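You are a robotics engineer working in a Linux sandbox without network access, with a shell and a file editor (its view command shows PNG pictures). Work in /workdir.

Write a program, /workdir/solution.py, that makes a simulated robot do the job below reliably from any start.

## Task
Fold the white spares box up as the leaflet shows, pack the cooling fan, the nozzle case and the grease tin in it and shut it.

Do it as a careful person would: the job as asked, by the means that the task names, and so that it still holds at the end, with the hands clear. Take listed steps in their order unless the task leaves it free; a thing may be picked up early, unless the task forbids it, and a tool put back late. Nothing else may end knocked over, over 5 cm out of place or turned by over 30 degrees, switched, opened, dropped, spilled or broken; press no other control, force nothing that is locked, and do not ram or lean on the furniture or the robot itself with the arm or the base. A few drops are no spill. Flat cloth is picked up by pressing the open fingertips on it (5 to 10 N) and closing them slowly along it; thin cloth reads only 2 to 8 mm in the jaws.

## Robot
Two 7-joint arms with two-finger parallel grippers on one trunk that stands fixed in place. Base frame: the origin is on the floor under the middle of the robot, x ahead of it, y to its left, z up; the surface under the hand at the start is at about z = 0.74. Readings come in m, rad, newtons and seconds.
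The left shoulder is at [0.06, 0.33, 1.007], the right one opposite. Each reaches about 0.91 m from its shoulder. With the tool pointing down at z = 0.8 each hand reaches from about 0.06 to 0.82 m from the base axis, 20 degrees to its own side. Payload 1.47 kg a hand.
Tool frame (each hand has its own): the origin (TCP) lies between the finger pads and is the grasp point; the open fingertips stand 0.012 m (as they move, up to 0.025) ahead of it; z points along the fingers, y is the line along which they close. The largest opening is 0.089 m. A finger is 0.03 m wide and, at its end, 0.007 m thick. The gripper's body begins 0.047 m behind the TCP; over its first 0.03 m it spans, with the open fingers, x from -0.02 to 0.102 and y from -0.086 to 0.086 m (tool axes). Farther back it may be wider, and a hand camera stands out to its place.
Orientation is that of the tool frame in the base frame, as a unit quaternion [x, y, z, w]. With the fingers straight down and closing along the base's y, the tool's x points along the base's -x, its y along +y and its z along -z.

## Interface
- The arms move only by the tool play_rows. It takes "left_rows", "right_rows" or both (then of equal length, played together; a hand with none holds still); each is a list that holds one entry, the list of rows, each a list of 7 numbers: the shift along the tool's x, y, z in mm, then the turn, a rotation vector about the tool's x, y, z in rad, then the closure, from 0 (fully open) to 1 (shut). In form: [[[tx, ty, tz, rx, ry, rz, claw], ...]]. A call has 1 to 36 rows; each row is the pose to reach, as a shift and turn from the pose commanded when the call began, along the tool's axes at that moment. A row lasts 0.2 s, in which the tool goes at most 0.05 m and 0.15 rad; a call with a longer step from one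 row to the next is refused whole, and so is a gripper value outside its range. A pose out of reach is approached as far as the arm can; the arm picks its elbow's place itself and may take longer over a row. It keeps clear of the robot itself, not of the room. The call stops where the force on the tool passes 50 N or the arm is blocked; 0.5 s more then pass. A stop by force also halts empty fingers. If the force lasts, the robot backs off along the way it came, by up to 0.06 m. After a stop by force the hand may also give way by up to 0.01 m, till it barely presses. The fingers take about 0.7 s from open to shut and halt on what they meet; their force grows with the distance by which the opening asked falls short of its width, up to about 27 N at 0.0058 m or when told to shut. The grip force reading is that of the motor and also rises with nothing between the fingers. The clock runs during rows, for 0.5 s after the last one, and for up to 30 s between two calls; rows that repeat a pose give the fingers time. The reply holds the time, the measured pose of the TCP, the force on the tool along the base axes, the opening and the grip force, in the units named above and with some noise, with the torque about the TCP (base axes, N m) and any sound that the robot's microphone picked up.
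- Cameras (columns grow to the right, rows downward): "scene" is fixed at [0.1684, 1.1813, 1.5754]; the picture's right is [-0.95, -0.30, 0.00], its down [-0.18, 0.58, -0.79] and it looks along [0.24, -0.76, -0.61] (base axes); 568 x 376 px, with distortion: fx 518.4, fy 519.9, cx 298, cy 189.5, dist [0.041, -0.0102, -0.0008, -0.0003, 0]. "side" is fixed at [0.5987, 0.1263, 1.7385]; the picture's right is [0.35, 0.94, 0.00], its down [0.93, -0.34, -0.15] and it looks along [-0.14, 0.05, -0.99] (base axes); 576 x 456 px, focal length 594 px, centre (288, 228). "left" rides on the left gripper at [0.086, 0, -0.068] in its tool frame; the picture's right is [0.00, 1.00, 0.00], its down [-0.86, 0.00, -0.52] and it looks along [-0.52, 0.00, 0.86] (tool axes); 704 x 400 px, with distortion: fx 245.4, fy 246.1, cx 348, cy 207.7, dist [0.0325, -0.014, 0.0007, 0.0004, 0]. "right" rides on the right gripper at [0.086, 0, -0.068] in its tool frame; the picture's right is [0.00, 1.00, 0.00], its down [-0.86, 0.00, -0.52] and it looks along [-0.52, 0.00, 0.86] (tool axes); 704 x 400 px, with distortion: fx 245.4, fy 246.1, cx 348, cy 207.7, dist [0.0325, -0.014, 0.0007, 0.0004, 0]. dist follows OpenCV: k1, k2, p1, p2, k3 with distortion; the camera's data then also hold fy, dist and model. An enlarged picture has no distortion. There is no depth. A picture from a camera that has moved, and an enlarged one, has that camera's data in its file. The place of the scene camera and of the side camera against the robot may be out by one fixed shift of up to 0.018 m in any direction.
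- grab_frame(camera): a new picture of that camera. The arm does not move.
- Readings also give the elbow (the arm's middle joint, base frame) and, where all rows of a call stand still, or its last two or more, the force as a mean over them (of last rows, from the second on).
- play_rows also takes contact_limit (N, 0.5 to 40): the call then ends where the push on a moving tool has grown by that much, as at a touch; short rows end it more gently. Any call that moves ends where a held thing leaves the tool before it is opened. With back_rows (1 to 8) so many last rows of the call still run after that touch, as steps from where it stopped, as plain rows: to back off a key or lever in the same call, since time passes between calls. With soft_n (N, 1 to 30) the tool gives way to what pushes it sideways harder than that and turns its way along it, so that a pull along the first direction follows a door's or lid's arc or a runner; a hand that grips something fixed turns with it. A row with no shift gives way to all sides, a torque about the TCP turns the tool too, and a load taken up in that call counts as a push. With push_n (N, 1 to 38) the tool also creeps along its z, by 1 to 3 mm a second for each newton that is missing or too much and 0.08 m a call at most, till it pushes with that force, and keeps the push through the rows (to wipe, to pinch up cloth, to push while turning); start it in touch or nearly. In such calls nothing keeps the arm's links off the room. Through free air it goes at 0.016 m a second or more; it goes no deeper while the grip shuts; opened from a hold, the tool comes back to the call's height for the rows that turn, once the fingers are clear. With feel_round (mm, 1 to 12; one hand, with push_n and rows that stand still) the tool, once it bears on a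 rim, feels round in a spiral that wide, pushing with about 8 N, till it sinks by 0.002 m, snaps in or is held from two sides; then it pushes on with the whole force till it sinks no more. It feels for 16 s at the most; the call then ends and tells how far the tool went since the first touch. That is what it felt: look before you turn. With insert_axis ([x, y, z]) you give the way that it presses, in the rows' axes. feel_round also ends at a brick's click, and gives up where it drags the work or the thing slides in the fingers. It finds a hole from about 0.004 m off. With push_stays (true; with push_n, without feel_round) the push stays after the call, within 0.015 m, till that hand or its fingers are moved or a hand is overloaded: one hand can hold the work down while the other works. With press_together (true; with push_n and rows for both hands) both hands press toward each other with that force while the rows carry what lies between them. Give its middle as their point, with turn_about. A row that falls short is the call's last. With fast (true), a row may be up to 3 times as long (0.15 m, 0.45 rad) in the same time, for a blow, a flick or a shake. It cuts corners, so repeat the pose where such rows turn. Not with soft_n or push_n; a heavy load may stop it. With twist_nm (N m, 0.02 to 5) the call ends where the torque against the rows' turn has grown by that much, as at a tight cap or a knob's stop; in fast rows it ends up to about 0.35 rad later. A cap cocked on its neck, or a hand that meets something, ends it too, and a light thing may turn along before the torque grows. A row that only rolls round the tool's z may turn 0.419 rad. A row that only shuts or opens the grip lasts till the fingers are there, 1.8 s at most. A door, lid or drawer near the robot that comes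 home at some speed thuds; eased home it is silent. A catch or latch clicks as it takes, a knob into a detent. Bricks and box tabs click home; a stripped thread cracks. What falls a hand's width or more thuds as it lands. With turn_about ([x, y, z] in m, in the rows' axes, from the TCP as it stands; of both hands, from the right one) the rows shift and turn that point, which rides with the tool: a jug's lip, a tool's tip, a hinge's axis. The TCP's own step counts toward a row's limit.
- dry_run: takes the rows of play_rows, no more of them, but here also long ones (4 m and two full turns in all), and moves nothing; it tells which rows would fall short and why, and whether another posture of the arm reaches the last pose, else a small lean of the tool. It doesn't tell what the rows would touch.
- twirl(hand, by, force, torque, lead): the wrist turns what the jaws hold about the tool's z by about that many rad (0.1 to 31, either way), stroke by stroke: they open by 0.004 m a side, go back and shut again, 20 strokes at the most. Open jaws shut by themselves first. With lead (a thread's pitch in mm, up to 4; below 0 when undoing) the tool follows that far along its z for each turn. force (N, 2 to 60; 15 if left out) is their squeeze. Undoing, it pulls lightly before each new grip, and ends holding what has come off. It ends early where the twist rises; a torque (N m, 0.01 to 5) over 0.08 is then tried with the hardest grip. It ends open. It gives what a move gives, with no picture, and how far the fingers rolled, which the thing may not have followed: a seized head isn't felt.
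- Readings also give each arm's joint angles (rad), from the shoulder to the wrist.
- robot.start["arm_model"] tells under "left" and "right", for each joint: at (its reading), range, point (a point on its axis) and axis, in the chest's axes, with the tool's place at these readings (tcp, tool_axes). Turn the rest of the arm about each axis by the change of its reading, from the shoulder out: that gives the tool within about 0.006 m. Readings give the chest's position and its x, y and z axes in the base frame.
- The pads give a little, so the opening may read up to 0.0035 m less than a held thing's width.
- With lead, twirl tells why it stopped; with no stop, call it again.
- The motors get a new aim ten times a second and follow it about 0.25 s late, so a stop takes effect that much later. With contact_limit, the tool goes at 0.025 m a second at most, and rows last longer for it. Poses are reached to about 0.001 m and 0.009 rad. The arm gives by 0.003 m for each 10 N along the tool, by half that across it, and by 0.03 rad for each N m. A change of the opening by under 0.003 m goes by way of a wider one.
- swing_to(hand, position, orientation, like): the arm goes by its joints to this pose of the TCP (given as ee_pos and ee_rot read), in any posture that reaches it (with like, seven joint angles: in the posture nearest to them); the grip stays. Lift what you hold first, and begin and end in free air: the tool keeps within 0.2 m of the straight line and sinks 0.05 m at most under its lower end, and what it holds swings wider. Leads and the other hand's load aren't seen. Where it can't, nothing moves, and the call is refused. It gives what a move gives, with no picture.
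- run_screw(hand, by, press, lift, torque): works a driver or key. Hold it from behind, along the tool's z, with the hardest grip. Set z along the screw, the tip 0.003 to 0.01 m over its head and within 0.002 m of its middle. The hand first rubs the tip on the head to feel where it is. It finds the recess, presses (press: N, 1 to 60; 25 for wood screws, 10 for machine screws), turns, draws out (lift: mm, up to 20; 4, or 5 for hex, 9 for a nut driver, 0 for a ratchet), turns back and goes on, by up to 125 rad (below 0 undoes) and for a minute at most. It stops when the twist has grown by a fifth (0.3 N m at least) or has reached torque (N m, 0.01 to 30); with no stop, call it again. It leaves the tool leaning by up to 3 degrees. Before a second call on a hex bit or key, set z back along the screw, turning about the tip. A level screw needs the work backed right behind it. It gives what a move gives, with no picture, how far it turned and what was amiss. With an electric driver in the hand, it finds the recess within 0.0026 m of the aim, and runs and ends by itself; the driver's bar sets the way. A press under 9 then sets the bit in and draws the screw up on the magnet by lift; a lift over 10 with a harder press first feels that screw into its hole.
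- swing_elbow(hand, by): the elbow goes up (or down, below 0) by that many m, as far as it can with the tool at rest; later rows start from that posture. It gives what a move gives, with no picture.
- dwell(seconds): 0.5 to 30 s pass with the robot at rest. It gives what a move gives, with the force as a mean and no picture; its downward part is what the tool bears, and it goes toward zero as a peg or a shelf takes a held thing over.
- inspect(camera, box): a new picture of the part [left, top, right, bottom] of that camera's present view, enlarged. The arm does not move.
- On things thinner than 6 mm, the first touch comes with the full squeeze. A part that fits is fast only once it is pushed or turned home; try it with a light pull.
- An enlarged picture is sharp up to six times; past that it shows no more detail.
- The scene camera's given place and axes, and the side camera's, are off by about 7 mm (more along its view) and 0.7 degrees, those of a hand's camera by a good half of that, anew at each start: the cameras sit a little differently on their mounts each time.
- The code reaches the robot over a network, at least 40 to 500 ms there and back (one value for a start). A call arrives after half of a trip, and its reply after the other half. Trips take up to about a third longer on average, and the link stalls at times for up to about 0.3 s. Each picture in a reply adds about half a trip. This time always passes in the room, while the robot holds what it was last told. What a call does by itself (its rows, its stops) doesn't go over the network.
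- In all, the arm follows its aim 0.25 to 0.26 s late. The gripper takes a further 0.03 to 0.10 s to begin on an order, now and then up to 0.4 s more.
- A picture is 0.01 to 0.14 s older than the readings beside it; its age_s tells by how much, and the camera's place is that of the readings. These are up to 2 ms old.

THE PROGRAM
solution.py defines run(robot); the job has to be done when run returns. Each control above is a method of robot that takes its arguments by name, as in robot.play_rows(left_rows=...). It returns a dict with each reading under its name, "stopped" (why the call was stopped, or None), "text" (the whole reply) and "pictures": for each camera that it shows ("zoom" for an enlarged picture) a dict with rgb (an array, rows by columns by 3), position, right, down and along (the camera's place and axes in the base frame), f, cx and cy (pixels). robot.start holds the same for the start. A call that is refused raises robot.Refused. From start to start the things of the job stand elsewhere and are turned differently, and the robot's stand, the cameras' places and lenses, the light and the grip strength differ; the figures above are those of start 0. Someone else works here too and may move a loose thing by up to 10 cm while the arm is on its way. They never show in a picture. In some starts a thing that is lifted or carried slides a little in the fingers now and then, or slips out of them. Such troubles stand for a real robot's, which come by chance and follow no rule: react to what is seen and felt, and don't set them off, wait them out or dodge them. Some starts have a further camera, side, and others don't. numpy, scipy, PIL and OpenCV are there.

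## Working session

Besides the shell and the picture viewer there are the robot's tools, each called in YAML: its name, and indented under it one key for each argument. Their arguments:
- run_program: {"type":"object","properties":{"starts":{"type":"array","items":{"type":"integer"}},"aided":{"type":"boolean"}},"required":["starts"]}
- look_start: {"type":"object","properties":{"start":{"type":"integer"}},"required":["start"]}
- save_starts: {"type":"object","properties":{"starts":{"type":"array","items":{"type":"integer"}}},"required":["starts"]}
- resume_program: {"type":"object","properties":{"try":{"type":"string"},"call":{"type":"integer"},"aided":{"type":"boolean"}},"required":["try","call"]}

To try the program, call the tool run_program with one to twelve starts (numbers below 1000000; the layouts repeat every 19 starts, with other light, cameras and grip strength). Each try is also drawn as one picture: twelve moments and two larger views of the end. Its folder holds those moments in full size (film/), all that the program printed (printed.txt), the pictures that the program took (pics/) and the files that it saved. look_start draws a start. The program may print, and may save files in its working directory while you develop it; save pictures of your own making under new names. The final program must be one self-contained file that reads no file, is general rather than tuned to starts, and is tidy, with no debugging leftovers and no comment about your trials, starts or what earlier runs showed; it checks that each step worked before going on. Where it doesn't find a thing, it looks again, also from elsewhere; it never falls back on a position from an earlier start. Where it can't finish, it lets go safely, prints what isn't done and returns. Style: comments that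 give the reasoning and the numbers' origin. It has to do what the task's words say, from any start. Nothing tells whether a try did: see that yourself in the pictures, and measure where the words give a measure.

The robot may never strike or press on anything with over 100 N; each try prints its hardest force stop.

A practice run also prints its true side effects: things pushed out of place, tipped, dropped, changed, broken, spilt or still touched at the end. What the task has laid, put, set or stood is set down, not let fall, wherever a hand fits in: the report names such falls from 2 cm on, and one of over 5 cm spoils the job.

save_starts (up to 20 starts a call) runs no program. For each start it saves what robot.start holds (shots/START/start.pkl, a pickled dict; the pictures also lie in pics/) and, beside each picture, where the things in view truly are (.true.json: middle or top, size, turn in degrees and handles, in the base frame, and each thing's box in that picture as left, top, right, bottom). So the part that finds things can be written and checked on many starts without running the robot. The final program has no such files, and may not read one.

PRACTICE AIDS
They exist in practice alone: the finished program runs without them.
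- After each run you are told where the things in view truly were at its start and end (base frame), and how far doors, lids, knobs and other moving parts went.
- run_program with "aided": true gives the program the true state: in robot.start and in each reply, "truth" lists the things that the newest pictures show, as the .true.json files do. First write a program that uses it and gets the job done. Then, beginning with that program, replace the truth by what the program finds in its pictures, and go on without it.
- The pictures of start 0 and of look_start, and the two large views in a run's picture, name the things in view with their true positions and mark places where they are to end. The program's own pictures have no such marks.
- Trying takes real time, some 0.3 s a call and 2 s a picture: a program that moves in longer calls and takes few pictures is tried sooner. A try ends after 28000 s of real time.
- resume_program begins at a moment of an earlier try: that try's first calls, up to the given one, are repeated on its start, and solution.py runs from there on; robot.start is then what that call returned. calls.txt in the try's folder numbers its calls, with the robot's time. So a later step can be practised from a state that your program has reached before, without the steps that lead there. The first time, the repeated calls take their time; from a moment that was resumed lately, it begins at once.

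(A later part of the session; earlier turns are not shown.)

run_program:
  starts: [38,39,41,43,45,48,49,52,54,55]
  aided: false

```text
start 38: the program ran to its end; ended at 1189 s after 419 calls; force stops 0; side effects: none; picture: runs/063_start38/film.png
truly, at the start (base frame, m): white spares box middle [0.535, 0.269, 0.741], turned 14.0 degrees; cooling fan middle [0.458, 0.011, 0.75], turned 165.0 degrees; white spares box inside top [0.534, 0.271, 0.743], turned 14.0 degrees; nozzle case middle [0.419, -0.096, 0.75], turned 26.0 degrees; grease tin middle [0.587, -0.072, 0.75], turned -88.0 degrees; white spares box left side middle [0.422, 0.242, 0.741], turned to 0.0 degrees (shut 90.0, open 0.0); white spares box left back ear middle [0.397, 0.345, 0.741], turned to 0.0 degrees (shut 90.0, open 0.0); white spares box left front ear middle [0.447, 0.137, 0.741], turned to -0.0 degrees (shut 90.0, open 0.0); white spares box back wall middle [0.51, 0.372, 0.741], turned to -0.0 degrees (shut 90.0, open 0.0); white spares box left lid wing middle [0.382, 0.449, 0.741], turned to 0.0 degrees (shut 90.0, open 0.0); white spares box front wall middle [0.56, 0.166, 0.741], turned to -0.0 degrees (shut 90.0, open 0.0); white spares box inner wall middle [0.573, 0.112, 0.741], turned to 0.0 degrees (shut 90.0, open 0.0); white spares box wall top middle [0.566, 0.139, 0.741], turned to -0.0 degrees (shut 90.0, open 0.0); white spares box lid middle [0.486, 0.47, 0.741], turned to 0.0 degrees (shut 90.0, open 0.0); white spares box right side middle [0.648, 0.296, 0.741], turned to 0.0 degrees (shut 90.0, open 0.0); white spares box right back ear middle [0.623, 0.399, 0.741], turned to 0.0 degrees (shut 90.0, open 0.0)
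truly, at the end (base frame, m): white spares box middle [0.425, 0.175, 0.741], turned -13.0 degrees; cooling fan middle [0.458, 0.139, 0.753], turned 168.0 degrees; white spares box inside top [0.426, 0.177, 0.743], turned -13.0 degrees; nozzle case middle [0.386, 0.188, 0.753], turned 77.0 degrees; grease tin middle [0.471, 0.198, 0.753], turned -40.0 degrees; white spares box left back ear middle [0.38, 0.265, 0.766], turned to 91.3 degrees (shut 90.0, open 0.0); white spares box back wall middle [0.444, 0.256, 0.766], turned to 87.6 degrees (shut 90.0, open 0.0); white spares box left lid wing middle [0.344, 0.197, 0.772], turned to 96.9 degrees (shut 90.0, open 0.0); white spares box left side middle [0.336, 0.195, 0.766], turned to 89.2 degrees (shut 90.0, open 0.0); white spares box lid middle [0.427, 0.182, 0.791], turned to 92.0 degrees (shut 90.0, open 0.0); white spares box right back ear middle [0.505, 0.237, 0.766], turned to 91.1 degrees (shut 90.0, open 0.0)
truly, parts that move: white spares box left side turns from 90 (shut) to 0 (open) degrees: 0 at the start, 0 to 147.6 on the way, 89.2 at the end; white spares box left back ear turns from 90 (shut) to 0 (open) degrees: 0 at the start, -32.2 to 162.7 on the way, 91.3 at the end; white spares box left front ear turns from 90 (shut) to 0 (open) degrees: -0 at the start, -32.2 to 166.7 on the way, 89.6 at the end; white spares box back wall turns from 90 (shut) to 0 (open) degrees: -0 at the start, -2.1 to 90.7 on the way, 87.6 at the end; white spares box left lid wing turns from 90 (shut) to 0 (open) degrees: 0 at the start, 0 to 161.9 on the way, 96.9 at the end; white spares box front wall turns from 90 (shut) to 0 (open) degrees: -0 at the start, -0 to 91 on the way, 89.4 at the end; white spares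 box inner wall turns from 90 (shut) to 0 (open) degrees: 0 at the start, 0 to 108.9 on the way, 89.5 at the end; white spares box wall top turns from 90 (shut) to 0 (open) degrees: -0 at the start, -0 to 98.6 on the way, 89.7 at the end
The box is folded, packed and shut.

start 39: the program ran to its end; ended at 1016 s after 357 calls; force stops 0; side effects: none; picture: runs/063_start39/film.png
truly, at the start (base frame, m): white spares box middle [0.416, 0.174, 0.741], turned -18.0 degrees; cooling fan middle [0.593, -0.062, 0.75], turned -159.0 degrees; white spares box inside top [0.416, 0.175, 0.743], turned -18.0 degrees; nozzle case middle [0.4, -0.119, 0.75], turned 39.0 degrees; grease tin middle [0.296, -0.165, 0.75], turned -157.0 degrees; white spares box back wall middle [0.449, 0.275, 0.741], turned to -0.0 degrees (shut 90.0, open 0.0); white spares box right back ear middle [0.559, 0.238, 0.741], turned to 0.0 degrees (shut 90.0, open 0.0); white spares box right side middle [0.526, 0.137, 0.741], turned to 0.0 degrees (shut 90.0, open 0.0); white spares box lid middle [0.481, 0.371, 0.741], turned to 0.0 degrees (shut 90.0, open 0.0); white spares box right lid wing middle [0.582, 0.34, 0.741], turned to 0.0 degrees (shut 90.0, open 0.0); white spares box left back ear middle [0.339, 0.311, 0.741], turned to 0.0 degrees (shut 90.0, open 0.0); white spares box left side middle [0.305, 0.21, 0.741], turned to 0.0 degrees (shut 90.0, open 0.0); white spares box front wall middle [0.382, 0.073, 0.741], turned to -0.0 degrees (shut 90.0, open 0.0); white spares box left lid wing middle [0.381, 0.407, 0.741], turned to 0.0 degrees (shut 90.0, open 0.0); white spares box right front ear middle [0.492, 0.035, 0.741], turned to -0.0 degrees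 (shut 90.0, open 0.0); leaflet middle [0.762, 0.27, 0.873], turned -70.0 degrees
truly, at the end (base frame, m): white spares box middle [0.444, 0.135, 0.741], turned 0.0 degrees; cooling fan middle [0.483, 0.113, 0.753], turned -90.0 degrees; white spares box inside top [0.444, 0.137, 0.743], turned 0.0 degrees; nozzle case middle [0.405, 0.133, 0.753], turned 90.0 degrees; grease tin middle [0.486, 0.167, 0.753], turned -109.0 degrees; white spares box left back ear middle [0.381, 0.213, 0.766], turned to 91.0 degrees (shut 90.0, open 0.0); white spares box back wall middle [0.444, 0.218, 0.766], turned to 87.5 degrees (shut 90.0, open 0.0)
truly, parts that move: white spares box back wall turns from 90 (shut) to 0 (open) degrees: -0 at the start, -0.1 to 90.7 on the way, 87.5 at the end; white spares box right back ear turns from 90 (shut) to 0 (open) degrees: 0 at the start, -27.9 to 163 on the way, 90.3 at the end; white spares box right side turns from 90 (shut) to 0 (open) degrees: 0 at the start, 0 to 146.5 on the way, 89.1 at the end; white spares box lid turns from 90 (shut) to 0 (open) degrees: 0 at the start, -0.3 to 91.7 on the way, 91.7 at the end; white spares box right lid wing turns from 90 (shut) to 0 (open) degrees: 0 at the start, 0 to 164.7 on the way, 98.6 at the end; white spares box left back ear turns from 90 (shut) to 0 (open) degrees: 0 at the start, -46.1 to 162.2 on the way, 91 at the end; white spares box left side turns from 90 (shut) to 0 (open) degrees: 0 at the start, 0 to 151 on the way, 90.6 at the end; white spares box front wall turns from 90 (shut) to 0 (open) degrees: -0 at the start, -0 to 91 on the way, 89.4 at the end
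The box is folded, packed and shut.

start 41: the program ran to its end; ended at 912 s after 318 calls; force stops 0; side effects: none; picture: runs/063_start41/film.png
truly, at the start (base frame, m): white spares box middle [0.534, 0.033, 0.741], turned 8.0 degrees; cooling fan middle [0.575, -0.216, 0.75], turned 9.0 degrees; white spares box inside top [0.533, 0.035, 0.743], turned 8.0 degrees; nozzle case middle [0.407, -0.176, 0.75], turned 15.0 degrees; grease tin middle [0.728, -0.105, 0.75], turned 44.0 degrees; white spares box left back ear middle [0.404, 0.122, 0.741], turned to 0.0 degrees (shut 90.0, open 0.0); white spares box left lid wing middle [0.4, 0.227, 0.741], turned to 0.0 degrees (shut 90.0, open 0.0); white spares box back wall middle [0.519, 0.138, 0.741], turned to -0.0 degrees (shut 90.0, open 0.0); white spares box lid middle [0.506, 0.238, 0.741], turned to 0.0 degrees (shut 90.0, open 0.0); white spares box left side middle [0.419, 0.017, 0.741], turned to 0.0 degrees (shut 90.0, open 0.0); white spares box lid flap middle [0.492, 0.334, 0.741], turned to 0.0 degrees (shut 90.0, open 0.0); white spares box right lid wing middle [0.61, 0.256, 0.741], turned to 0.0 degrees (shut 90.0, open 0.0); white spares box right back ear middle [0.634, 0.153, 0.741], turned to 0.0 degrees (shut 90.0, open 0.0); white spares box left front ear middle [0.433, -0.089, 0.741], turned to -0.0 degrees (shut 90.0, open 0.0); white spares box right side middle [0.649, 0.049, 0.741], turned to 0.0 degrees (shut 90.0, open 0.0); white spares box inner wall middle [0.556, -0.127, 0.741], turned to 0.0 degrees (shut 90.0, open 0.0)
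truly, at the end (base frame, m): white spares box middle [0.528, 0.031, 0.741], turned 8.0 degrees; cooling fan middle [0.573, 0.008, 0.753], turned 98.0 degrees; white spares box inside top [0.528, 0.032, 0.743], turned 8.0 degrees; nozzle case middle [0.489, 0.021, 0.753], turned 98.0 degrees; grease tin middle [0.563, 0.067, 0.753], turned 127.0 degrees
truly, parts that move: white spares box left back ear turns from 90 (shut) to 0 (open) degrees: 0 at the start, -40.1 to 161.6 on the way, 89.6 at the end; white spares box left lid wing turns from 90 (shut) to 0 (open) degrees: 0 at the start, 0 to 161.8 on the way, 96.7 at the end; white spares box back wall turns from 90 (shut) to 0 (open) degrees: -0 at the start, -0.1 to 90.7 on the way, 87.4 at the end; white spares box lid turns from 90 (shut) to 0 (open) degrees: 0 at the start, -0.3 to 91.6 on the way, 91.6 at the end; white spares box left side turns from 90 (shut) to 0 (open) degrees: 0 at the start, 0 to 149.5 on the way, 90.1 at the end; white spares box lid flap turns from 90 (shut) to 0 (open) degrees: 0 at the start, 0 to 131.9 on the way, 87.9 at the end; white spares box right lid wing turns from 90 (shut) to 0 (open) degrees: 0 at the start, 0 to 164.7 on the way, 98.4 at the end; white spares box right back ear turns from 90 (shut) to 0 (open) degrees: 0 at the start, -14.9 to 164.4 on the way, 89.4 at the end
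The box is folded, packed and shut.

start 43: the program ran to its end; ended at 1116 s after 370 calls; force stops 0; side effects: none; picture: runs/063_start43/film.png
truly, at the start (base frame, m): white spares box middle [0.569, -0.021, 0.741], turned -1.0 degrees; cooling fan middle [0.386, -0.23, 0.75], turned 165.0 degrees; white spares box inside top [0.569, -0.019, 0.743], turned -1.0 degrees; nozzle case middle [0.691, -0.26, 0.75], turned 52.0 degrees; grease tin middle [0.457, -0.285, 0.75], turned 176.0 degrees; white spares box left back ear middle [0.455, 0.087, 0.741], turned to 0.0 degrees (shut 90.0, open 0.0); white spares box left side middle [0.453, -0.018, 0.741], turned to 0.0 degrees (shut 90.0, open 0.0); white spares box left front ear middle [0.451, -0.126, 0.741], turned to -0.0 degrees (shut 90.0, open 0.0); white spares box inner wall middle [0.566, -0.182, 0.741], turned to 0.0 degrees (shut 90.0, open 0.0); white spares box left lid wing middle [0.467, 0.192, 0.741], turned to 0.0 degrees (shut 90.0, open 0.0); white spares box back wall middle [0.571, 0.086, 0.741], turned to -0.0 degrees (shut 90.0, open 0.0); white spares box wall top middle [0.566, -0.155, 0.741], turned to -0.0 degrees (shut 90.0, open 0.0); white spares box front wall middle [0.567, -0.127, 0.741], turned to -0.0 degrees (shut 90.0, open 0.0); white spares box lid middle [0.572, 0.187, 0.741], turned to 0.0 degrees (shut 90.0, open 0.0); white spares box right back ear middle [0.687, 0.083, 0.741], turned to 0.0 degrees (shut 90.0, open 0.0); white spares box right side middle [0.685, -0.023, 0.741], turned to 0.0 degrees (shut 90.0, open 0.0)
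truly, at the end (base frame, m): white spares box middle [0.52, 0.017, 0.741], turned -1.0 degrees; cooling fan middle [0.557, -0.009, 0.753], turned -90.0 degrees; white spares box inside top [0.52, 0.019, 0.743], turned -1.0 degrees; nozzle case middle [0.478, 0.018, 0.753], turned 89.0 degrees; grease tin middle [0.56, 0.05, 0.753], turned -40.0 degrees
truly, parts that move: white spares box left back ear turns from 90 (shut) to 0 (open) degrees: 0 at the start, -27.9 to 162 on the way, 89.4 at the end; white spares box left side turns from 90 (shut) to 0 (open) degrees: 0 at the start, 0 to 146.5 on the way, 89.2 at the end; white spares box left front ear turns from 90 (shut) to 0 (open) degrees: -0 at the start, -27.9 to 165.8 on the way, 89.6 at the end; white spares box inner wall turns from 90 (shut) to 0 (open) degrees: 0 at the start, 0 to 109.1 on the way, 90.3 at the end; white spares box left lid wing turns from 90 (shut) to 0 (open) degrees: 0 at the start, 0 to 160.9 on the way, 96.1 at the end; white spares box back wall turns from 90 (shut) to 0 (open) degrees: -0 at the start, -0.1 to 90.7 on the way, 87.4 at the end; white spares box wall top turns from 90 (shut) to 0 (open) degrees: -0 at the start, -0 to 98.1 on the way, 88.9 at the end; white spares box front wall turns from 90 (shut) to 0 (open) degrees: -0 at the start, -0 to 91.2 on the way, 89.4 at the end
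Trying again, as the cooling fan slipped out of the fingers.
Trying again, as the grease tin slipped out of the fingers.
The box is folded, packed and shut.

start 45: the program ran to its end; ended at 1008 s after 348 calls; force stops 0; side effects: none; picture: runs/063_start45/film.png
truly, at the start (base frame, m): white spares box middle [0.358, 0.106, 0.741], turned -19.0 degrees; cooling fan middle [0.328, -0.163, 0.75], turned -169.0 degrees; white spares box inside top [0.359, 0.108, 0.743], turned -19.0 degrees; nozzle case middle [0.463, -0.193, 0.75], turned -66.0 degrees; grease tin middle [0.553, -0.102, 0.75], turned 126.0 degrees; leaflet middle [0.732, 0.179, 0.873], turned -104.0 degrees; white spares box right lid wing middle [0.528, 0.269, 0.741], turned to 0.0 degrees (shut 90.0, open 0.0); white spares box right back ear middle [0.503, 0.167, 0.741], turned to 0.0 degrees (shut 90.0, open 0.0); white spares box lid middle [0.427, 0.302, 0.741], turned to 0.0 degrees (shut 90.0, open 0.0); white spares box back wall middle [0.394, 0.206, 0.741], turned to -0.0 degrees (shut 90.0, open 0.0); white spares box right side middle [0.468, 0.067, 0.741], turned to 0.0 degrees (shut 90.0, open 0.0); white spares box lid flap middle [0.46, 0.393, 0.741], turned to 0.0 degrees (shut 90.0, open 0.0); white spares box right front ear middle [0.432, -0.034, 0.741], turned to -0.0 degrees (shut 90.0, open 0.0); white spares box left lid wing middle [0.329, 0.34, 0.741], turned to 0.0 degrees (shut 90.0, open 0.0); white spares box inner wall middle [0.304, -0.046, 0.741], turned to 0.0 degrees (shut 90.0, open 0.0); white spares box wall top middle [0.314, -0.02, 0.741], turned to -0.0 degrees (shut 90.0, open 0.0)
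truly, at the end (base frame, m): white spares box middle [0.402, 0.083, 0.741], turned -15.0 degrees; cooling fan middle [0.435, 0.044, 0.753], turned -105.0 degrees; white spares box inside top [0.402, 0.085, 0.743], turned -15.0 degrees; nozzle case middle [0.361, 0.088, 0.753], turned 76.0 degrees; grease tin middle [0.448, 0.103, 0.753], turned -174.0 degrees; white spares box left back ear middle [0.359, 0.172, 0.766], turned to 96.3 degrees (shut 90.0, open 0.0)
truly, parts that move: white spares box right lid wing turns from 90 (shut) to 0 (open) degrees: 0 at the start, 0 to 166.4 on the way, 99.7 at the end; white spares box right back ear turns from 90 (shut) to 0 (open) degrees: 0 at the start, -27.9 to 161.5 on the way, 95.6 at the end; white spares box lid turns from 90 (shut) to 0 (open) degrees: 0 at the start, -0.3 to 89.9 on the way, 89.9 at the end; white spares box back wall turns from 90 (shut) to 0 (open) degrees: -0 at the start, -0.1 to 90.8 on the way, 88 at the end; white spares box right side turns from 90 (shut) to 0 (open) degrees: 0 at the start, 0 to 146.7 on the way, 90.1 at the end; white spares box lid flap turns from 90 (shut) to 0 (open) degrees: 0 at the start, 0 to 134.8 on the way, 89.5 at the end; white spares box right front ear turns from 90 (shut) to 0 (open) degrees: -0 at the start, -27.9 to 166.8 on the way, 89.6 at the end; white spares box left lid wing turns from 90 (shut) to 0 (open) degrees: 0 at the start, 0 to 164.7 on the way, 98.7 at the end
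The box is folded, packed and shut.

start 48: the program ran to its end; ended at 1144 s after 354 calls; force stops 0; side effects: none; picture: runs/063_start48/film.png
truly, at the start (base frame, m): white spares box middle [0.481, 0.196, 0.741], turned -12.0 degrees; cooling fan middle [0.365, -0.034, 0.75], turned 98.0 degrees; white spares box inside top [0.481, 0.197, 0.743], turned -12.0 degrees; nozzle case middle [0.603, -0.111, 0.75], turned 0.0 degrees; grease tin middle [0.499, -0.091, 0.75], turned 90.0 degrees; white spares box back wall middle [0.502, 0.3, 0.741], turned to -0.0 degrees (shut 90.0, open 0.0); white spares box left back ear middle [0.389, 0.323, 0.741], turned to 0.0 degrees (shut 90.0, open 0.0); white spares box left side middle [0.367, 0.219, 0.741], turned to 0.0 degrees (shut 90.0, open 0.0); white spares box lid middle [0.523, 0.399, 0.741], turned to 0.0 degrees (shut 90.0, open 0.0); white spares box left lid wing middle [0.42, 0.423, 0.741], turned to 0.0 degrees (shut 90.0, open 0.0); white spares box right back ear middle [0.616, 0.276, 0.741], turned to 0.0 degrees (shut 90.0, open 0.0); white spares box right side middle [0.594, 0.172, 0.741], turned to 0.0 degrees (shut 90.0, open 0.0); white spares box front wall middle [0.459, 0.092, 0.741], turned to -0.0 degrees (shut 90.0, open 0.0); white spares box left front ear middle [0.345, 0.114, 0.741], turned to -0.0 degrees (shut 90.0, open 0.0); white spares box right lid wing middle [0.627, 0.38, 0.741], turned to 0.0 degrees (shut 90.0, open 0.0); white spares box wall top middle [0.453, 0.064, 0.741], turned to -0.0 degrees (shut 90.0, open 0.0)
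truly, at the end (base frame, m): white spares box middle [0.457, 0.132, 0.741], turned -7.0 degrees; cooling fan middle [0.495, 0.103, 0.753], turned 173.0 degrees; white spares box inside top [0.457, 0.134, 0.743], turned -7.0 degrees; nozzle case middle [0.418, 0.138, 0.753], turned 83.0 degrees; grease tin middle [0.5, 0.161, 0.753], turned 143.0 degrees; white spares box left back ear middle [0.403, 0.217, 0.766], turned to 91.2 degrees (shut 90.0, open 0.0); white spares box back wall middle [0.467, 0.215, 0.766], turned to 87.5 degrees (shut 90.0, open 0.0)
truly, parts that move: white spares box back wall turns from 90 (shut) to 0 (open) degrees: -0 at the start, -1.6 to 90.8 on the way, 87.5 at the end; white spares box left back ear turns from 90 (shut) to 0 (open) degrees: 0 at the start, -44.5 to 168.1 on the way, 91.2 at the end; white spares box left side turns from 90 (shut) to 0 (open) degrees: 0 at the start, 0 to 150.6 on the way, 90.6 at the end; white spares box lid turns from 90 (shut) to 0 (open) degrees: 0 at the start, -0.3 to 92.6 on the way, 92.6 at the end; white spares box left lid wing turns from 90 (shut) to 0 (open) degrees: 0 at the start, 0 to 161.3 on the way, 96.3 at the end; white spares box right back ear turns from 90 (shut) to 0 (open) degrees: 0 at the start, -24.9 to 162.2 on the way, 90.2 at the end; white spares box right side turns from 90 (shut) to 0 (open) degrees: 0 at the start, 0 to 145 on the way, 89.3 at the end; white spares box front wall turns from 90 (shut) to 0 (open) degrees: -0 at the start, -0 to 91 on the way, 89.4 at the end
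Trying again, as the nozzle case is not between the fingers.
The box is folded, packed and shut.

start 49: the program ran to its end; ended at 1080 s after 393 calls; force stops 2, the hardest at 50 N; side effects: none; picture: runs/063_start49/film.png
truly, at the start (base frame, m): white spares box middle [0.421, 0.008, 0.741], turned 1.0 degrees; cooling fan middle [0.449, -0.218, 0.75], turned 128.0 degrees; white spares box inside top [0.421, 0.01, 0.743], turned 1.0 degrees; nozzle case middle [0.314, -0.221, 0.75], turned -115.0 degrees; grease tin middle [0.62, -0.157, 0.75], turned -40.0 degrees; leaflet middle [0.703, 0.144, 0.873], turned -89.0 degrees; white spares box right back ear middle [0.536, 0.115, 0.741], turned to 0.0 degrees (shut 90.0, open 0.0); white spares box right side middle [0.538, 0.009, 0.741], turned to 0.0 degrees (shut 90.0, open 0.0); white spares box back wall middle [0.42, 0.114, 0.741], turned to -0.0 degrees (shut 90.0, open 0.0); white spares box right lid wing middle [0.525, 0.22, 0.741], turned to 0.0 degrees (shut 90.0, open 0.0); white spares box lid middle [0.419, 0.215, 0.741], turned to 0.0 degrees (shut 90.0, open 0.0); white spares box right front ear middle [0.539, -0.098, 0.741], turned to -0.0 degrees (shut 90.0, open 0.0); white spares box front wall middle [0.423, -0.098, 0.741], turned to -0.0 degrees (shut 90.0, open 0.0); white spares box inner wall middle [0.423, -0.153, 0.741], turned to 0.0 degrees (shut 90.0, open 0.0); white spares box left back ear middle [0.304, 0.113, 0.741], turned to 0.0 degrees (shut 90.0, open 0.0); white spares box left side middle [0.305, 0.007, 0.741], turned to 0.0 degrees (shut 90.0, open 0.0)
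truly, at the end (base frame, m): white spares box middle [0.41, 0.035, 0.741], turned -2.0 degrees; cooling fan middle [0.45, 0.009, 0.753], turned 177.0 degrees; white spares box inside top [0.41, 0.036, 0.743], turned -2.0 degrees; nozzle case middle [0.371, 0.037, 0.753], turned -92.0 degrees; grease tin middle [0.451, 0.065, 0.753], turned 33.0 degrees
truly, parts that move: white spares box right back ear turns from 90 (shut) to 0 (open) degrees: 0 at the start, -24.2 to 162.9 on the way, 89.4 at the end; white spares box right side turns from 90 (shut) to 0 (open) degrees: 0 at the start, 0 to 144.8 on the way, 89.2 at the end; white spares box back wall turns from 90 (shut) to 0 (open) degrees: -0 at the start, -0.1 to 90.7 on the way, 87.5 at the end; white spares box right lid wing turns from 90 (shut) to 0 (open) degrees: 0 at the start, 0 to 169.1 on the way, 101.2 at the end; white spares box lid turns from 90 (shut) to 0 (open) degrees: 0 at the start, -0.3 to 92.3 on the way, 92.3 at the end; white spares box right front ear turns from 90 (shut) to 0 (open) degrees: -0 at the start, -24.2 to 167.3 on the way, 89.6 at the end; white spares box front wall turns from 90 (shut) to 0 (open) degrees: -0 at the start, -0 to 91 on the way, 89.4 at the end; white spares box inner wall turns from 90 (shut) to 0 (open) degrees: 0 at the start, 0 to 109.4 on the way, 89.6 at the end
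Trying again, as the left hand was stopped in row 3 (right hand): the force on the tool passed its limit at 50 N (the readings are from after the stop); the commanded pose is now the measured one.
Trying again, as the left hand was stopped in row 3 (right hand): the force on the tool passed its limit at 50 N (the readings are from after the stop); the commanded pose is now the measured one.
Trying again, as a finger came down on something beside the nozzle case.
The box is folded, packed and shut.

start 52: the program ran to its end; ended at 921 s after 332 calls; force stops 0; side effects: none; picture: runs/063_start52/film.png
truly, at the start (base frame, m): white spares box middle [0.462, 0.122, 0.741], turned -5.0 degrees; cooling fan middle [0.276, -0.07, 0.75], turned -130.0 degrees; white spares box inside top [0.462, 0.124, 0.743], turned -5.0 degrees; nozzle case middle [0.501, -0.156, 0.75], turned 60.0 degrees; grease tin middle [0.358, -0.155, 0.75], turned 0.0 degrees; white spares box back wall middle [0.471, 0.228, 0.741], turned to -0.0 degrees (shut 90.0, open 0.0); white spares box left side middle [0.346, 0.132, 0.741], turned to 0.0 degrees (shut 90.0, open 0.0); white spares box left back ear middle [0.356, 0.237, 0.741], turned to 0.0 degrees (shut 90.0, open 0.0); white spares box front wall middle [0.453, 0.016, 0.741], turned to -0.0 degrees (shut 90.0, open 0.0); white spares box right side middle [0.578, 0.112, 0.741], turned to 0.0 degrees (shut 90.0, open 0.0); white spares box left front ear middle [0.337, 0.025, 0.741], turned to -0.0 degrees (shut 90.0, open 0.0); white spares box right back ear middle [0.587, 0.218, 0.741], turned to 0.0 degrees (shut 90.0, open 0.0); white spares box wall top middle [0.451, -0.012, 0.741], turned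 to -0.0 degrees (shut 90.0, open 0.0); white spares box inner wall middle [0.448, -0.039, 0.741], turned to 0.0 degrees (shut 90.0, open 0.0); white spares box lid middle [0.48, 0.329, 0.741], turned to 0.0 degrees (shut 90.0, open 0.0); white spares box left lid wing middle [0.375, 0.341, 0.741], turned to 0.0 degrees (shut 90.0, open 0.0)
truly, at the end (base frame, m): white spares box middle [0.422, 0.124, 0.741], turned -8.0 degrees; cooling fan middle [0.456, 0.095, 0.753], turned -97.0 degrees; white spares box inside top [0.423, 0.125, 0.743], turned -8.0 degrees; nozzle case middle [0.382, 0.129, 0.753], turned 82.0 degrees; grease tin middle [0.465, 0.149, 0.753], turned 51.0 degrees; white spares box left back ear middle [0.37, 0.211, 0.766], turned to 89.4 degrees (shut 90.0, open 0.0); white spares box back wall middle [0.434, 0.206, 0.766], turned to 87.4 degrees (shut 90.0, open 0.0)
truly, parts that move: white spares box back wall turns from 90 (shut) to 0 (open) degrees: -0 at the start, -0.1 to 90.8 on the way, 87.4 at the end; white spares box left side turns from 90 (shut) to 0 (open) degrees: 0 at the start, 0 to 147.2 on the way, 89.3 at the end; white spares box left back ear turns from 90 (shut) to 0 (open) degrees: 0 at the start, -30 to 169.2 on the way, 89.4 at the end; white spares box front wall turns from 90 (shut) to 0 (open) degrees: -0 at the start, -0 to 91.1 on the way, 89.4 at the end; white spares box right side turns from 90 (shut) to 0 (open) degrees: 0 at the start, 0 to 146.7 on the way, 89.3 at the end; white spares box left front ear turns from 90 (shut) to 0 (open) degrees: -0 at the start, -30.1 to 168.6 on the way, 89.6 at the end; white spares box right back ear turns from 90 (shut) to 0 (open) degrees: 0 at the start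, -27.9 to 162.4 on the way, 89.4 at the end; white spares box wall top turns from 90 (shut) to 0 (open) degrees: -0 at the start, -0 to 98.6 on the way, 91 at the end
The box is folded, packed and shut.

start 54: the program ran to its end; ended at 1161 s after 388 calls; force stops 0; side effects: none; picture: runs/063_start54/film.png
truly, at the start (base frame, m): white spares box middle [0.371, 0.208, 0.741], turned 17.0 degrees; cooling fan middle [0.298, -0.161, 0.75], turned -93.0 degrees; white spares box inside top [0.37, 0.21, 0.743], turned 17.0 degrees; nozzle case middle [0.431, -0.111, 0.75], turned -46.0 degrees; grease tin middle [0.25, -0.042, 0.75], turned 33.0 degrees; white spares box inner wall middle [0.417, 0.054, 0.741], turned to 0.0 degrees (shut 90.0, open 0.0); white spares box right side middle [0.482, 0.241, 0.741], turned to 0.0 degrees (shut 90.0, open 0.0); white spares box wall top middle [0.409, 0.08, 0.741], turned to -0.0 degrees (shut 90.0, open 0.0); white spares box back wall middle [0.341, 0.31, 0.741], turned to -0.0 degrees (shut 90.0, open 0.0); white spares box front wall middle [0.401, 0.107, 0.741], turned to -0.0 degrees (shut 90.0, open 0.0); white spares box right back ear middle [0.452, 0.343, 0.741], turned to 0.0 degrees (shut 90.0, open 0.0); white spares box right front ear middle [0.513, 0.138, 0.741], turned to -0.0 degrees (shut 90.0, open 0.0); white spares box left side middle [0.26, 0.175, 0.741], turned to 0.0 degrees (shut 90.0, open 0.0); white spares box left front ear middle [0.29, 0.072, 0.741], turned to -0.0 degrees (shut 90.0, open 0.0); leaflet middle [0.695, 0.274, 0.873], turned -76.0 degrees; white spares box left back ear middle [0.23, 0.277, 0.741], turned to 0.0 degrees (shut 90.0,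 open 0.0)
truly, at the end (base frame, m): white spares box middle [0.493, 0.053, 0.741], turned 21.0 degrees; cooling fan middle [0.541, 0.039, 0.753], turned 21.0 degrees; white spares box inside top [0.492, 0.055, 0.743], turned 21.0 degrees; nozzle case middle [0.454, 0.038, 0.753], turned 111.0 degrees; grease tin middle [0.519, 0.094, 0.753], turned 83.0 degrees
truly, parts that move: white spares box inner wall turns from 90 (shut) to 0 (open) degrees: 0 at the start, 0 to 109.3 on the way, 90.4 at the end; white spares box right side turns from 90 (shut) to 0 (open) degrees: 0 at the start, 0 to 146.5 on the way, 89.2 at the end; white spares box wall top turns from 90 (shut) to 0 (open) degrees: -0 at the start, -0 to 98.6 on the way, 88.7 at the end; white spares box back wall turns from 90 (shut) to 0 (open) degrees: -0 at the start, -0.7 to 90.8 on the way, 87.4 at the end; white spares box front wall turns from 90 (shut) to 0 (open) degrees: -0 at the start, -0 to 91 on the way, 89.4 at the end; white spares box right back ear turns from 90 (shut) to 0 (open) degrees: 0 at the start, -27.9 to 163 on the way, 89.4 at the end; white spares box right front ear turns from 90 (shut) to 0 (open) degrees: -0 at the start, -27.9 to 166.8 on the way, 89.6 at the end; white spares box left side turns from 90 (shut) to 0 (open) degrees: 0 at the start, 0 to 146.8 on the way, 89.2 at the end
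The box is folded, packed and shut.

start 55: the program ran to its end; ended at 1021 s after 362 calls; force stops 0; side effects: none; picture: runs/063_start55/film.png
truly, at the start (base frame, m): white spares box middle [0.4, 0.061, 0.741], turned 17.0 degrees; cooling fan middle [0.433, -0.253, 0.75], turned 4.0 degrees; white spares box inside top [0.4, 0.063, 0.743], turned 17.0 degrees; nozzle case middle [0.544, -0.162, 0.75], turned -123.0 degrees; grease tin middle [0.309, -0.129, 0.75], turned 110.0 degrees; white spares box inner wall middle [0.447, -0.094, 0.741], turned to -0.0 degrees (shut 90.0, open 0.0); white spares box wall top middle [0.439, -0.067, 0.741], turned to -0.0 degrees (shut 90.0, open 0.0); white spares box front wall middle [0.431, -0.041, 0.741], turned to -0.0 degrees (shut 90.0, open 0.0); white spares box left front ear middle [0.32, -0.075, 0.741], turned to -0.0 degrees (shut 90.0, open 0.0); white spares box left side middle [0.289, 0.027, 0.741], turned to 0.0 degrees (shut 90.0, open 0.0); white spares box back wall middle [0.369, 0.163, 0.741], turned to 0.0 degrees (shut 90.0, open 0.0); white spares box right front ear middle [0.542, -0.008, 0.741], turned to -0.0 degrees (shut 90.0, open 0.0); white spares box right side middle [0.511, 0.095, 0.741], turned to 0.0 degrees (shut 90.0, open 0.0); white spares box left back ear middle [0.258, 0.129, 0.741], turned to 0.0 degrees (shut 90.0, open 0.0); white spares box right back ear middle [0.48, 0.196, 0.741], turned to 0.0 degrees (shut 90.0, open 0.0); white spares box lid middle [0.34, 0.259, 0.741], turned to 0.0 degrees (shut 90.0, open 0.0)
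truly, at the end (base frame, m): white spares box middle [0.437, 0.078, 0.741], turned -2.0 degrees; cooling fan middle [0.478, 0.049, 0.753], turned 89.0 degrees; white spares box inside top [0.437, 0.079, 0.743], turned -2.0 degrees; nozzle case middle [0.398, 0.079, 0.753], turned -92.0 degrees; grease tin middle [0.477, 0.107, 0.753], turned 153.0 degrees
truly, parts that move: white spares box inner wall turns from 90 (shut) to 0 (open) degrees: -0 at the start, -0 to 109.8 on the way, 90.2 at the end; white spares box wall top turns from 90 (shut) to 0 (open) degrees: -0 at the start, -0 to 97.7 on the way, 89 at the end; white spares box front wall turns from 90 (shut) to 0 (open) degrees: -0 at the start, -0 to 91 on the way, 89.4 at the end; white spares box left front ear turns from 90 (shut) to 0 (open) degrees: -0 at the start, -45.9 to 167.4 on the way, 89.6 at the end; white spares box left side turns from 90 (shut) to 0 (open) degrees: 0 at the start, 0 to 150.9 on the way, 90.6 at the end; white spares box back wall turns from 90 (shut) to 0 (open) degrees: 0 at the start, -0.1 to 90.8 on the way, 87.4 at the end; white spares box right front ear turns from 90 (shut) to 0 (open) degrees: -0 at the start, -25 to 165.6 on the way, 89.6 at the end; white spares box right side turns from 90 (shut) to 0 (open) degrees: 0 at the start, 0 to 145.1 on the way, 89.1 at the end
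The box is folded, packed and shut.
```

```bash
cd /workdir; cat runs/063_start49/stops.txt | cut -c1-260; grep -n -B6 -A8 "passed its limit" runs/063_start49/log.txt | cut -c1-220 | head -70
```

```text
clock: 666.6
left_ee_pos: [0.4215, 0.3218, 0.778]
left_ee_rot: [0.994, -0.018, -0.001, 0.106]
left_ft_force: [-0.1, 1.0, 0.8]
left_mean force: [0.01, 0.91, -0.15]
left_moment: [-0.01, -0.01, 0.02]
left_grip_width: 0.0028
left_grip_force: 25.1
left_joint angles: [2.241, -0.086, -2.302, 2.62, 0.309, 0.504, -0.372]
left_elbow: [0.1264, 0.3532, 1.2951]
right_ee_pos: [0.409, 0.0422, 0.7659]
right_ee_rot: [0.964, -0.018, 0.01, -0.266]
right_ft_force: [-0.3, -1.1, 2.4]
right_mean force: [-0.79, -1.93, 21.5]
right_moment: [0.01, 0.0, 0.02]
right_grip_width: 0.0
right_grip_force: 21.1
right_joint angles: [0.639, 0.389, 0.159, 2.265, 1.316, 0.305, -0.431]
right_elbow: [0.1852, -0.2279, 1.2587]
left joints allow a turn about the tool's z of: [3.665, -3.491]
chest position: [-0.0001, -0.0001, 1.0069]
chest axes: [[1.0, 0.0, 0.0001], [0.0, 1.0, 0.0], [-0.0001, 0.0, 1.0]]
stops so far: 1, the hardest at 50 N
stopped in row 3 (right hand): the force on the tool passed its limit at 50 N (the readings are from after the stop); the commanded pose is now the measured one

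clock: 702.0
left_ee_pos: [0.4228, 0.324, 0.7806]
left_ee_rot: [0.994, -0.02, -0.002, 0.103]
left_ft_force: [0.6, -0.3, 0.2]
left_mean force: [-0.66, -0.06, 1.09]
left_moment: [-0.07, -0.15, 0.12]
left_grip_width: 0.0033
left_grip_force: 24.7
left_joint angles: [2.3, -0.075, -2.363, 2.613, 0.314, 0.518, -0.38]
left_elbow: [0.1274, 0.3509, 1.2943]
right_ee_pos: [0.4082, 0.044, 0.7661]
right_ee_rot: [0.965, -0.015, 0.006, -0.263]
right_ft_force: [-1.0, 0.0, 2.5]
right_mean force: [-1.42, -1.69, 18.53]
right_moment: [-0.03, 0.03, 0.02]
right_grip_width: 0.0
right_grip_force: 21.2
right_joint angles: [0.611, 0.393, 0.19, 2.264, 1.265, 0.298, -0.391]
right_elbow: [0.1844, -0.2322, 1.257]
left joints allow a turn about the tool's z of: [3.665, -3.491]
chest position: [0.0, -0.0001, 1.0069]
chest axes: [[1.0, 0.0, 0.0001], [0.0, 1.0, 0.0], [-0.0001, 0.0, 1.0]]
stops so far: 2, the hardest at 50 N
stopped in row 3 (right hand): the force on the tool passed its limit at 50 N (the readings are from after the stop); the commanded pose is now the measured one

94-229 t642 look left 230 0 253/304 [411.   33.2  -2.3] fw 90 wt 90 iw 90 lf 65 ls 90 llw 98 lfe 90 lbe 96 rs 90 rlw 103 rfe 90 rbe 97
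95-===== raise_back call 230 t 645.0 [ 2.2  0.7 -2.2  2.3  0.6  1.3  1.2] [0.8 0.6 0.2 1.9 0.8 0.3 0.2]
96-233 t649 look right None 0 216/314 [409.6  30.3  -2.3] fw 90 wt 90 iw 90 lf 65 ls 90 llw 96 lfe 90 lbe 100 rs 90 rlw 104 rfe 90 rbe 98
97-233 t649 look right None 120 219/362 [409.6  30.3  -2.3] fw 90 wt 90 iw 90 lf 65 ls 90 llw 97 lfe 90 lbe 99 rs 90 rlw 104 rfe 90 rbe 98
98-239 t660 look left 200 0 277/314 [410.2  30.8  -2.2] fw 90 wt 90 iw 90 lf 64 ls 90 llw 97 lfe 90 lbe 98 rs 90 rlw 103 rfe 90 rbe 97
99-239 t660 hold [-1.2 -0.8  0.1] [ 1.1  0.8 16.1] 
100:   STOP stopped in row 3 (right hand): the force on the tool passed its limit at 50 N (the readings are from after the stop); the commanded pose is now the me
101-249 t678 look right None 0 228/319 [409.9  31.8  -2.1] fw 90 wt 90 iw 90 lf 65 ls 90 llw 97 lfe 90 lbe 99 rs 90 rlw 103 rfe 90 rbe 98
102-256 t692 look left 200 0 283/333 [410.8  32.9  -2.2] fw 90 wt 90 iw 90 lf 65 ls 90 llw 98 lfe 90 lbe 97 rs 90 rlw 103 rfe 90 rbe 97
103-256 t692 hold [-3.1 -1.1  0.1] [-0.9 -0.2 16.1] 
104-258 t695 look left 200 0 275/310 [411.1  32.4  -2.2] fw 90 wt 90 iw 90 lf 64 ls 90 llw 97 lfe 90 lbe 97 rs 90 rlw 103 rfe 90 rbe 97
105:   STOP stopped in row 3 (right hand): the force on the tool passed its limit at 50 N (the readings are from after the stop); the commanded pose is now the me
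106-268 t713 look right None 0 227/318 [410.5  33.6  -2.3] fw 90 wt 90 iw 90 lf 64 ls 90 llw 97 lfe 90 lbe 99 rs 90 rlw 103 rfe 90 rbe 98
107-275 t726 look left 200 0 285/325 [411.1  34.1  -2.4] fw 90 wt 90 iw 90 lf 65 ls 90 llw 97 lfe 90 lbe 98 rs 90 rlw 103 rfe 90 rbe 97
108-275 t726 hold [-0.3  0.6  0.2] [-0.8 -1.4 17.2] 
109-277 t728 look left 200 0 272/321 [411.2  34.3  -2.4] fw 90 wt 90 iw 90 lf 64 ls 90 llw 97 lfe 90 lbe 97 rs 90 rlw 103 rfe 90 rbe 97
110-280 t736 pinch 3.0 [0.2 0.  0.6] 
111-281 t742 lifted 3.0 [0.7 2.2 1.8] 
112-286 t750 look left 200 0 287/324 [411.1  34.8  -2.3] fw 90 wt 90 iw 90 bw 12 lf 65 ls 90 llw 97 lfe 90 lbe 96 rs 90 rlw 102 rfe 90 rbe 96
113-290 t767 upright [-0.8  1.5 -0.3] 
```

```bash
cd /workdir && sed -n 140,390p src/j_job.py
```

```text
            arm.go(self.box.pose @ shift(z=6) @ pose, speed=100, rest=1)
            arm.go(arm.aim, rest=6, loaded=True, push=vec(0, 0, -3 - 8 * way / max(ways)))
        count = int(min(far, 100) / 2.8) + 1
        moves = [Box(place).pose @ inv(Box(start).pose) for place in np.linspace(start, start + move, count + 1)[1:]]
        rows = {key: rows for arm, _ in grips for key, rows in arm.rows([(step @ arm.aim, 0.0) for step in moves]).items()}
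        self.rig.call('play_rows', **rows, contact_limit=28)
        dev(self, 'drag to', self.left.force, self.right.force)  #D
        self.box.place = start + 0.6 * move

    def hold(self, arm, y, force, other_y):
        """Pins the card to the table at that y. The other hand then looks from above `other_y`."""
        other = self.left if arm is self.right else self.right
        for _ in range(3):
            arm.perch(self.box.pose @ holding(arm, y), 0)
            arm.go(self.box.pose @ holding(arm, y, 110))
            self.look(arm)
            self.holder = arm, y, force, other_y
            try:
                arm.follow([self.box.pose @ holding(arm, y, height) for height in (70, 9)], speed=80, rest=2)
                arm.go(arm.aim, rest=4, loaded=True, push=vec(0, 0, -10))  # the full push from afar would overshoot
                arm.go(arm.aim, rest=5, loaded=True, push=vec(0, 0, -force), push_stays=True)
                self.brace(vec(0, 0, 0))
            except Trouble as why:
                print(f'Trying again more lightly, as {why}.')
                force *= 0.8
                self.release(park=False)
                continue
            self.look(other, other_y)
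            miss = apply(inv(self.box.pose) @ arm.pose, tip()) - (0, y, CARD)
            dev(self, 'hold', miss, arm.force)  #D
            if np.abs(miss).max() < 12 and arm.force[2] > 0.6 * force:
                return
            self.release(park=False)
        raise Trouble('the box could not be held down')

    def regain_hold(self, other):
        """An overload of either hand ends the holding push."""
        if self.holder and self.holder[0].force[2] < 0.6 * self.holder[2]:
            how = self.holder
            self.park(other)
            self.release(park=False)
            self.hold(*how)

    def brace(self, side_force):
        """The holding arm is springy (0.7 mm per N), so the card would slide before the finger took
        any load. It leans against the coming push beforehand, till it feels that force (box frame)."""
        arm, _, force, _ = self.holder
        for _ in range(3):
            excess = (arm.force - self.box.pose[:3, :3] @ side_force) * (1, 1, 0)
            if np.linalg.norm(excess) < 2.5 and arm.force[2] > 0.7 * force:
                return
            arm.go(shift(*excess * 0.65) @ arm.aim, speed=20, rest=3, loaded=True, push=vec(0, 0, -force), push_stays=True)

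    def release(self, park=True):
        arm, self.holder = self.holder[0], None
        arm.rise(60, speed=50)
        if park:
            self.park(arm)

    # ----- folding -----

    def flick(self, arm, crease, top, force):
        """Gets a finger under a panel that lies on the table. The tip lands beside it, presses on its
        3 mm edge, takes the edge up by friction, rolls its other corner under it and lifts it to `top`."""
        box = self.box.pose
        frame, inward = box @ crease.frame, (box @ crease.frame)[:3, 0]

        def corner(pose):
            return apply(inv(frame) @ pose, tip(OPEN, -crease.side, -15))[[0, 2]]

        arm.travel(box @ crease.landing(70), OPEN)
        arm.go(box @ crease.landing(4), speed=100, rest=1)
        arm.go(arm.aim, loaded=True, rest=4, push=vec(0, 0, -5))
        table = corner(arm.pose)[1]
        dev(self, 'landed', corner(arm.pose), frame[:3, :3].T @ arm.force)  #D
        if table > 2.5:
            raise Trouble('the finger landed on something')
        for _ in range(4):  # the arm gives 0.3 mm per N; a tip that bears hard sticks short of the edge
            arm.go(shift(z=0.3 * (arm.force[2] - 3) - 0.6) @ arm.aim, loaded=True, rest=7, push=inward * force)
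            dev(self, 'edge', corner(arm.pose), frame[:3, :3].T @ arm.force)  #D
            if arm.force[2] < 7 and corner(arm.pose)[0] > -crease.width - 4 or corner(arm.pose)[0] > 5 - crease.width:
                break
        arm.go(shift(z=7 + 0.3 * arm.force[2]) @ arm.aim, loaded=True, speed=15, rest=1, push=inward * force)
        dev(self, 'lift', corner(arm.pose), frame[:3, :3].T @ arm.force)  #D
        roll = np.degrees(np.arcsin(np.clip((corner(arm.pose)[1] - table + 0.5) / 30, 0.1, 0.3)))
        x, z = corner(arm.aim)
        arm.follow([box @ crease.corner(x, z, 5, roll - 2, 3), box @ crease.corner(x, z + 1, 8, roll, 1),
                    box @ crease.corner(x, z + 2, 12, roll, -1)], loaded=True, push=inward * force)
        dev(self, 'roll', corner(arm.pose), frame[:3, :3].T @ arm.force)  #D
        first = np.degrees(np.arcsin(8 / crease.width))
        arm.follow([shift(*frame[:3, :3] @ (crease.edge(angle) - crease.edge(first))) @ arm.aim
                    for angle in np.linspace(first, top, 9)[1:]], loaded=True)
        dev(self, 'up', corner(arm.pose), frame[:3, :3].T @ arm.force)  #D
        if arm.force @ inward > -1.5:
            raise Trouble('the edge slipped off the finger')
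        arm.aim = shift(*inward * 0.55 * force) @ arm.pose

    def play(self, arm, way, **options):
        """Follows a way that is given in the box's frame."""
        return arm.follow([(self.box.pose @ pose, gap) for pose, gap in way], **options)

    def get_behind(self, arm, crease, angle):
        """Brings the outer finger down beside a panel that stands off the table, to below its edge."""
        arm.travel(self.box.pose @ crease.pad((-crease.width - 9, 0, max(4, crease.edge(angle)[2] - 14)), 12, OPEN)[0], OPEN)

    def fold(self, name, end, wait, least, look_y):
        """Folds a side, a wing or the lid's flap over to `end`, till it stays up by `least`."""
        arm, crease = self.left, CREASES[name]
        ears = [other for other, panel in PANELS.items() if panel.parent == name]

        def action():
            self.brace(crease.frame[:3, 0] * 3.5)
            start = self.box.angle[name]
            if start < 20:
                self.flick(arm, crease, 45, 9)
                start = 58
            else:
                self.get_behind(arm, crease, start)
            self.play(arm, crease.arc(start, end), loaded=True, speed=50, rest=1)
            if wait:
                self.rig.call('dwell', seconds=wait)
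            dev(self, 'held', (self.box.pose @ crease.frame)[:3, :3].T @ arm.force)  #D
            back = [(pose, arm.gap) for pose, _ in crease.arc(end, 75)[1:-2]]
            self.play(arm, back + [crease.pad((-25, 0, 100), 5, arm.gap)], speed=80, loaded=True)
            self.box.angle.update({name: (0.56 if wait else 0.5) * end}, **dict.fromkeys(ears, -18.0))  # the floor's neighbours splay the ears

        def check():
            self.look(arm, look_y, {name: (0, 120), **dict.fromkeys(ears, (-45, 9))})
            return self.box.angle[name] >= least

        self.persist(arm, action, check, f'the {name} does not stay up', tries=5)

    def fold_ear(self, arm, s):
        """Turns an ear in past square: short of that it would jam the wall that closes over it."""
        name, side = f'{SIDES[s]} {ENDS[arm.sign]} ear', f'{SIDES[s]} side'

        def action():
            stand, start = min(self.box.angle[side], 90) - 3, self.box.angle[name] - 35 if self.box.angle[name] > 20 else -52
            way = [(on_ear(s, arm.sign, stand, angle), 0.0) for angle in np.linspace(start, 167, 16)]
            arm.travel(self.box.pose @ shift(z=60) @ way[0][0], 0)
            self.play(arm, way[:1], speed=100)
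            self.play(arm, way, loaded=True, speed=80, rest=2)
            self.rig.call('dwell', seconds=15)
            dev(self, 'ear held', self.box.pose[:3, :3].T @ arm.force)  #D
            back = [(on_ear(s, arm.sign, stand, angle), 0.0) for angle in (150, 125, 100, 70)]
            self.play(arm, back + [(shift(z=85) @ back[-1][0], 0.0)], speed=100)
            self.box.angle[name] = 97.0

        def check():
            self.look(arm, 70 * arm.sign, {side: (72, 102), name: (-45, 126)})
            return self.box.angle[name] >= 89

        self.persist(arm, action, check, f'the {name} does not stay in')

    def square_side(self, s):
        """Turning its ears leans a side outward; a push from outside sets it upright again."""
        arm, name = self.right, f'{SIDES[s]} side'

        def action():
            arm.travel(self.box.pose @ shift(z=60) @ on_side(s, 60), 0)
            self.play(arm, [(on_side(s, 60), 0.0)], speed=100)
            self.play(arm, [(on_side(s, angle), 0.0) for angle in (80, 96)], speed=40, rest=2, loaded=True)
            dev(self, 'square', self.box.pose[:3, :3].T @ arm.force)  #D
            self.play(arm, [(on_side(s, 70), 0.0), (shift(z=65) @ on_side(s, 65), 0.0)], speed=60, loaded=True)

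        def check():
            self.look(arm, -70, {name: (72, 102)})
            return self.box.angle[name] >= 83

        if self.box.angle[name] < 87:
            self.persist(arm, action, check, f'the {name} leans outward', tries=3)

    def raise_front(self):
        """Stands the front wall up against the ears and starts the two creases of its top."""
        arm, crease = self.right, CREASES['front wall']

        def action():
            arm.perch(self.box.pose @ crease.landing(), OPEN, inward=42)
            self.brace(vec(0, 3, 0))
            if self.box.angle['front wall'] < 12:
                self.flick(arm, crease, 35, 7)
            else:
                self.get_behind(arm, crease, self.box.angle['front wall'])
            way = [crease.pad(crease.edge(a) * 100 / crease.width - 11 * vec(-cos(max(a, 78)), 0, sin(max(a, 78))), 12, OPEN)
                   for a in np.linspace(45, 100, 8)]
            way += [crease.pad((2 + 40 * sin(a) - 1.5 * cos(a), 0, 53 + 40 * cos(a) + 1.5 * sin(a)), 12, gap)
                    for a, gap in ((30, 70), (45, 55), (55, 45))]
            self.play(arm, way, loaded=True, speed=60, rest=5)
            self.play(arm, [crease.pad((0, 0, 118), 12, 45)], speed=80)
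            self.box.angle.update({'front wall': 47.0, 'wall top': 16.0, 'inner wall': 1.0})

        def check():
            self.look(arm, -110, {'front wall': (0, 81), 'wall top': (0, 60)})
            return self.box.angle['front wall'] > 35

        self.persist(arm, action, check, 'the front wall does not come up', tries=5)

    def tuck_in(self):
        """Rolls the inner wall over the ears and down. The inner finger leads: it stands the front
        wall up, lays the inner wall over and slides down it, while the outer finger comes to back the
        front wall. Closing the fingers then presses the three layers together."""
        arm, crease = self.right, CREASES['front wall']

        def lead(x, z, back, gap):
            return crease.pad((x, 0, z), back, gap, finger=-1)

        def over(angle):
            """On the inner wall, which has tipped from upright by `angle` round the top of the ears."""
            radius = np.interp(angle, [0, 90, 150], [34, 39, 41])
            x = np.interp(angle, [90, 150], [0, 6.5]) + radius * sin(angle) - 1.5 * cos(angle)
            back = np.interp(angle, [60, 90, 120, 150], [40, 30, 18, 6])
            gap = 48 if angle < 100 else (x + 1.5 + np.interp(angle, [100, 120, 180], [3, 0, -1])) / cos(back)
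            return lead(x, 51 + radius * cos(angle) + 1.5 * sin(angle), back, gap)

        arm.perch(self.box.pose @ lead(-95, 125, 20, 48)[0], 48)
        self.play(arm, [lead(-95, 125, 20, 48), lead(-85, 125, 20, 48), lead(-75, 80, 40, 48)], speed=100)
        self.play(arm, [lead(-45, 72, 40, 48), lead(-14, 82, 40, 48)], speed=60, loaded=True)
        self.play(arm, [over(angle) for angle in (30, 60, 80, 95)], speed=50, loaded=True)
        self.box.angle.update({'front wall': 52.0, 'wall top': 53.0, 'inner wall': 25.0})  # how it would spring back
        dev(self, 'over 95', self.box.pose[:3, :3].T @ arm.force, arm.width)  #D
        self.play(arm, [over(angle) for angle in (110, 125, 140, 153)], speed=40, loaded=True, rest=2)
        dev(self, 'over 153', self.box.pose[:3, :3].T @ arm.force, arm.width)  #D
        try:
            for x, z, back in ((30, 11, 3), (33, 7, 0), (35, 3, 0)):
                self.play(arm, [lead(x, z, back, x + 2.5)], speed=20, loaded=True, rest=1)
                dev(self, 'down', self.box.pose[:3, :3].T @ arm.force, arm.width)  #D
                if np.linalg.norm(arm.force) > 20:
                    raise Trouble('the inner wall jams')
            for gap in (28, 22, 16, 10, 0):
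                self.play(arm, [(lead(max(gap, 9.5) - 1.5, 4.5, 0, max(gap, 9.5))[0], gap)], speed=20, loaded=True, rest=2)
                dev(self, 'close', self.box.pose[:3, :3].T @ arm.force, arm.width)  #D
            if arm.width > 12:  # wall, ear and inner wall lie 9.5 thick
                raise Trouble('the inner wall is not home')
        finally:
            arm.go(arm.aim, max(25.0, arm.width + 10), loaded=True, rest=3)
        arm.rise(95, speed=80)

    def seat(self):
        """Presses the doubled wall down till its two tabs have clicked into the floor."""
        arm, crease = self.right, CREASES['front wall']
        for y in (0, 45, -45):
            arm.travel(self.box.pose @ crease.pad((3.3, y, 72), 0, 0)[0], 0)
            self.play(arm, [crease.pad((3.3, y, 57), 0, 0)], speed=40, rest=1)
            for force in (8, 16, 25):
                arm.go(arm.aim, loaded=True, rest=5, push=vec(0, 0, -force))
            dev(self, 'seat', self.rig.clicks, apply(inv(self.box.pose) @ arm.pose, tip()))  #D
            arm.rise(95, speed=60)
            if self.rig.clicks >= 2:
                return
        raise Trouble('the tabs did not click')
```

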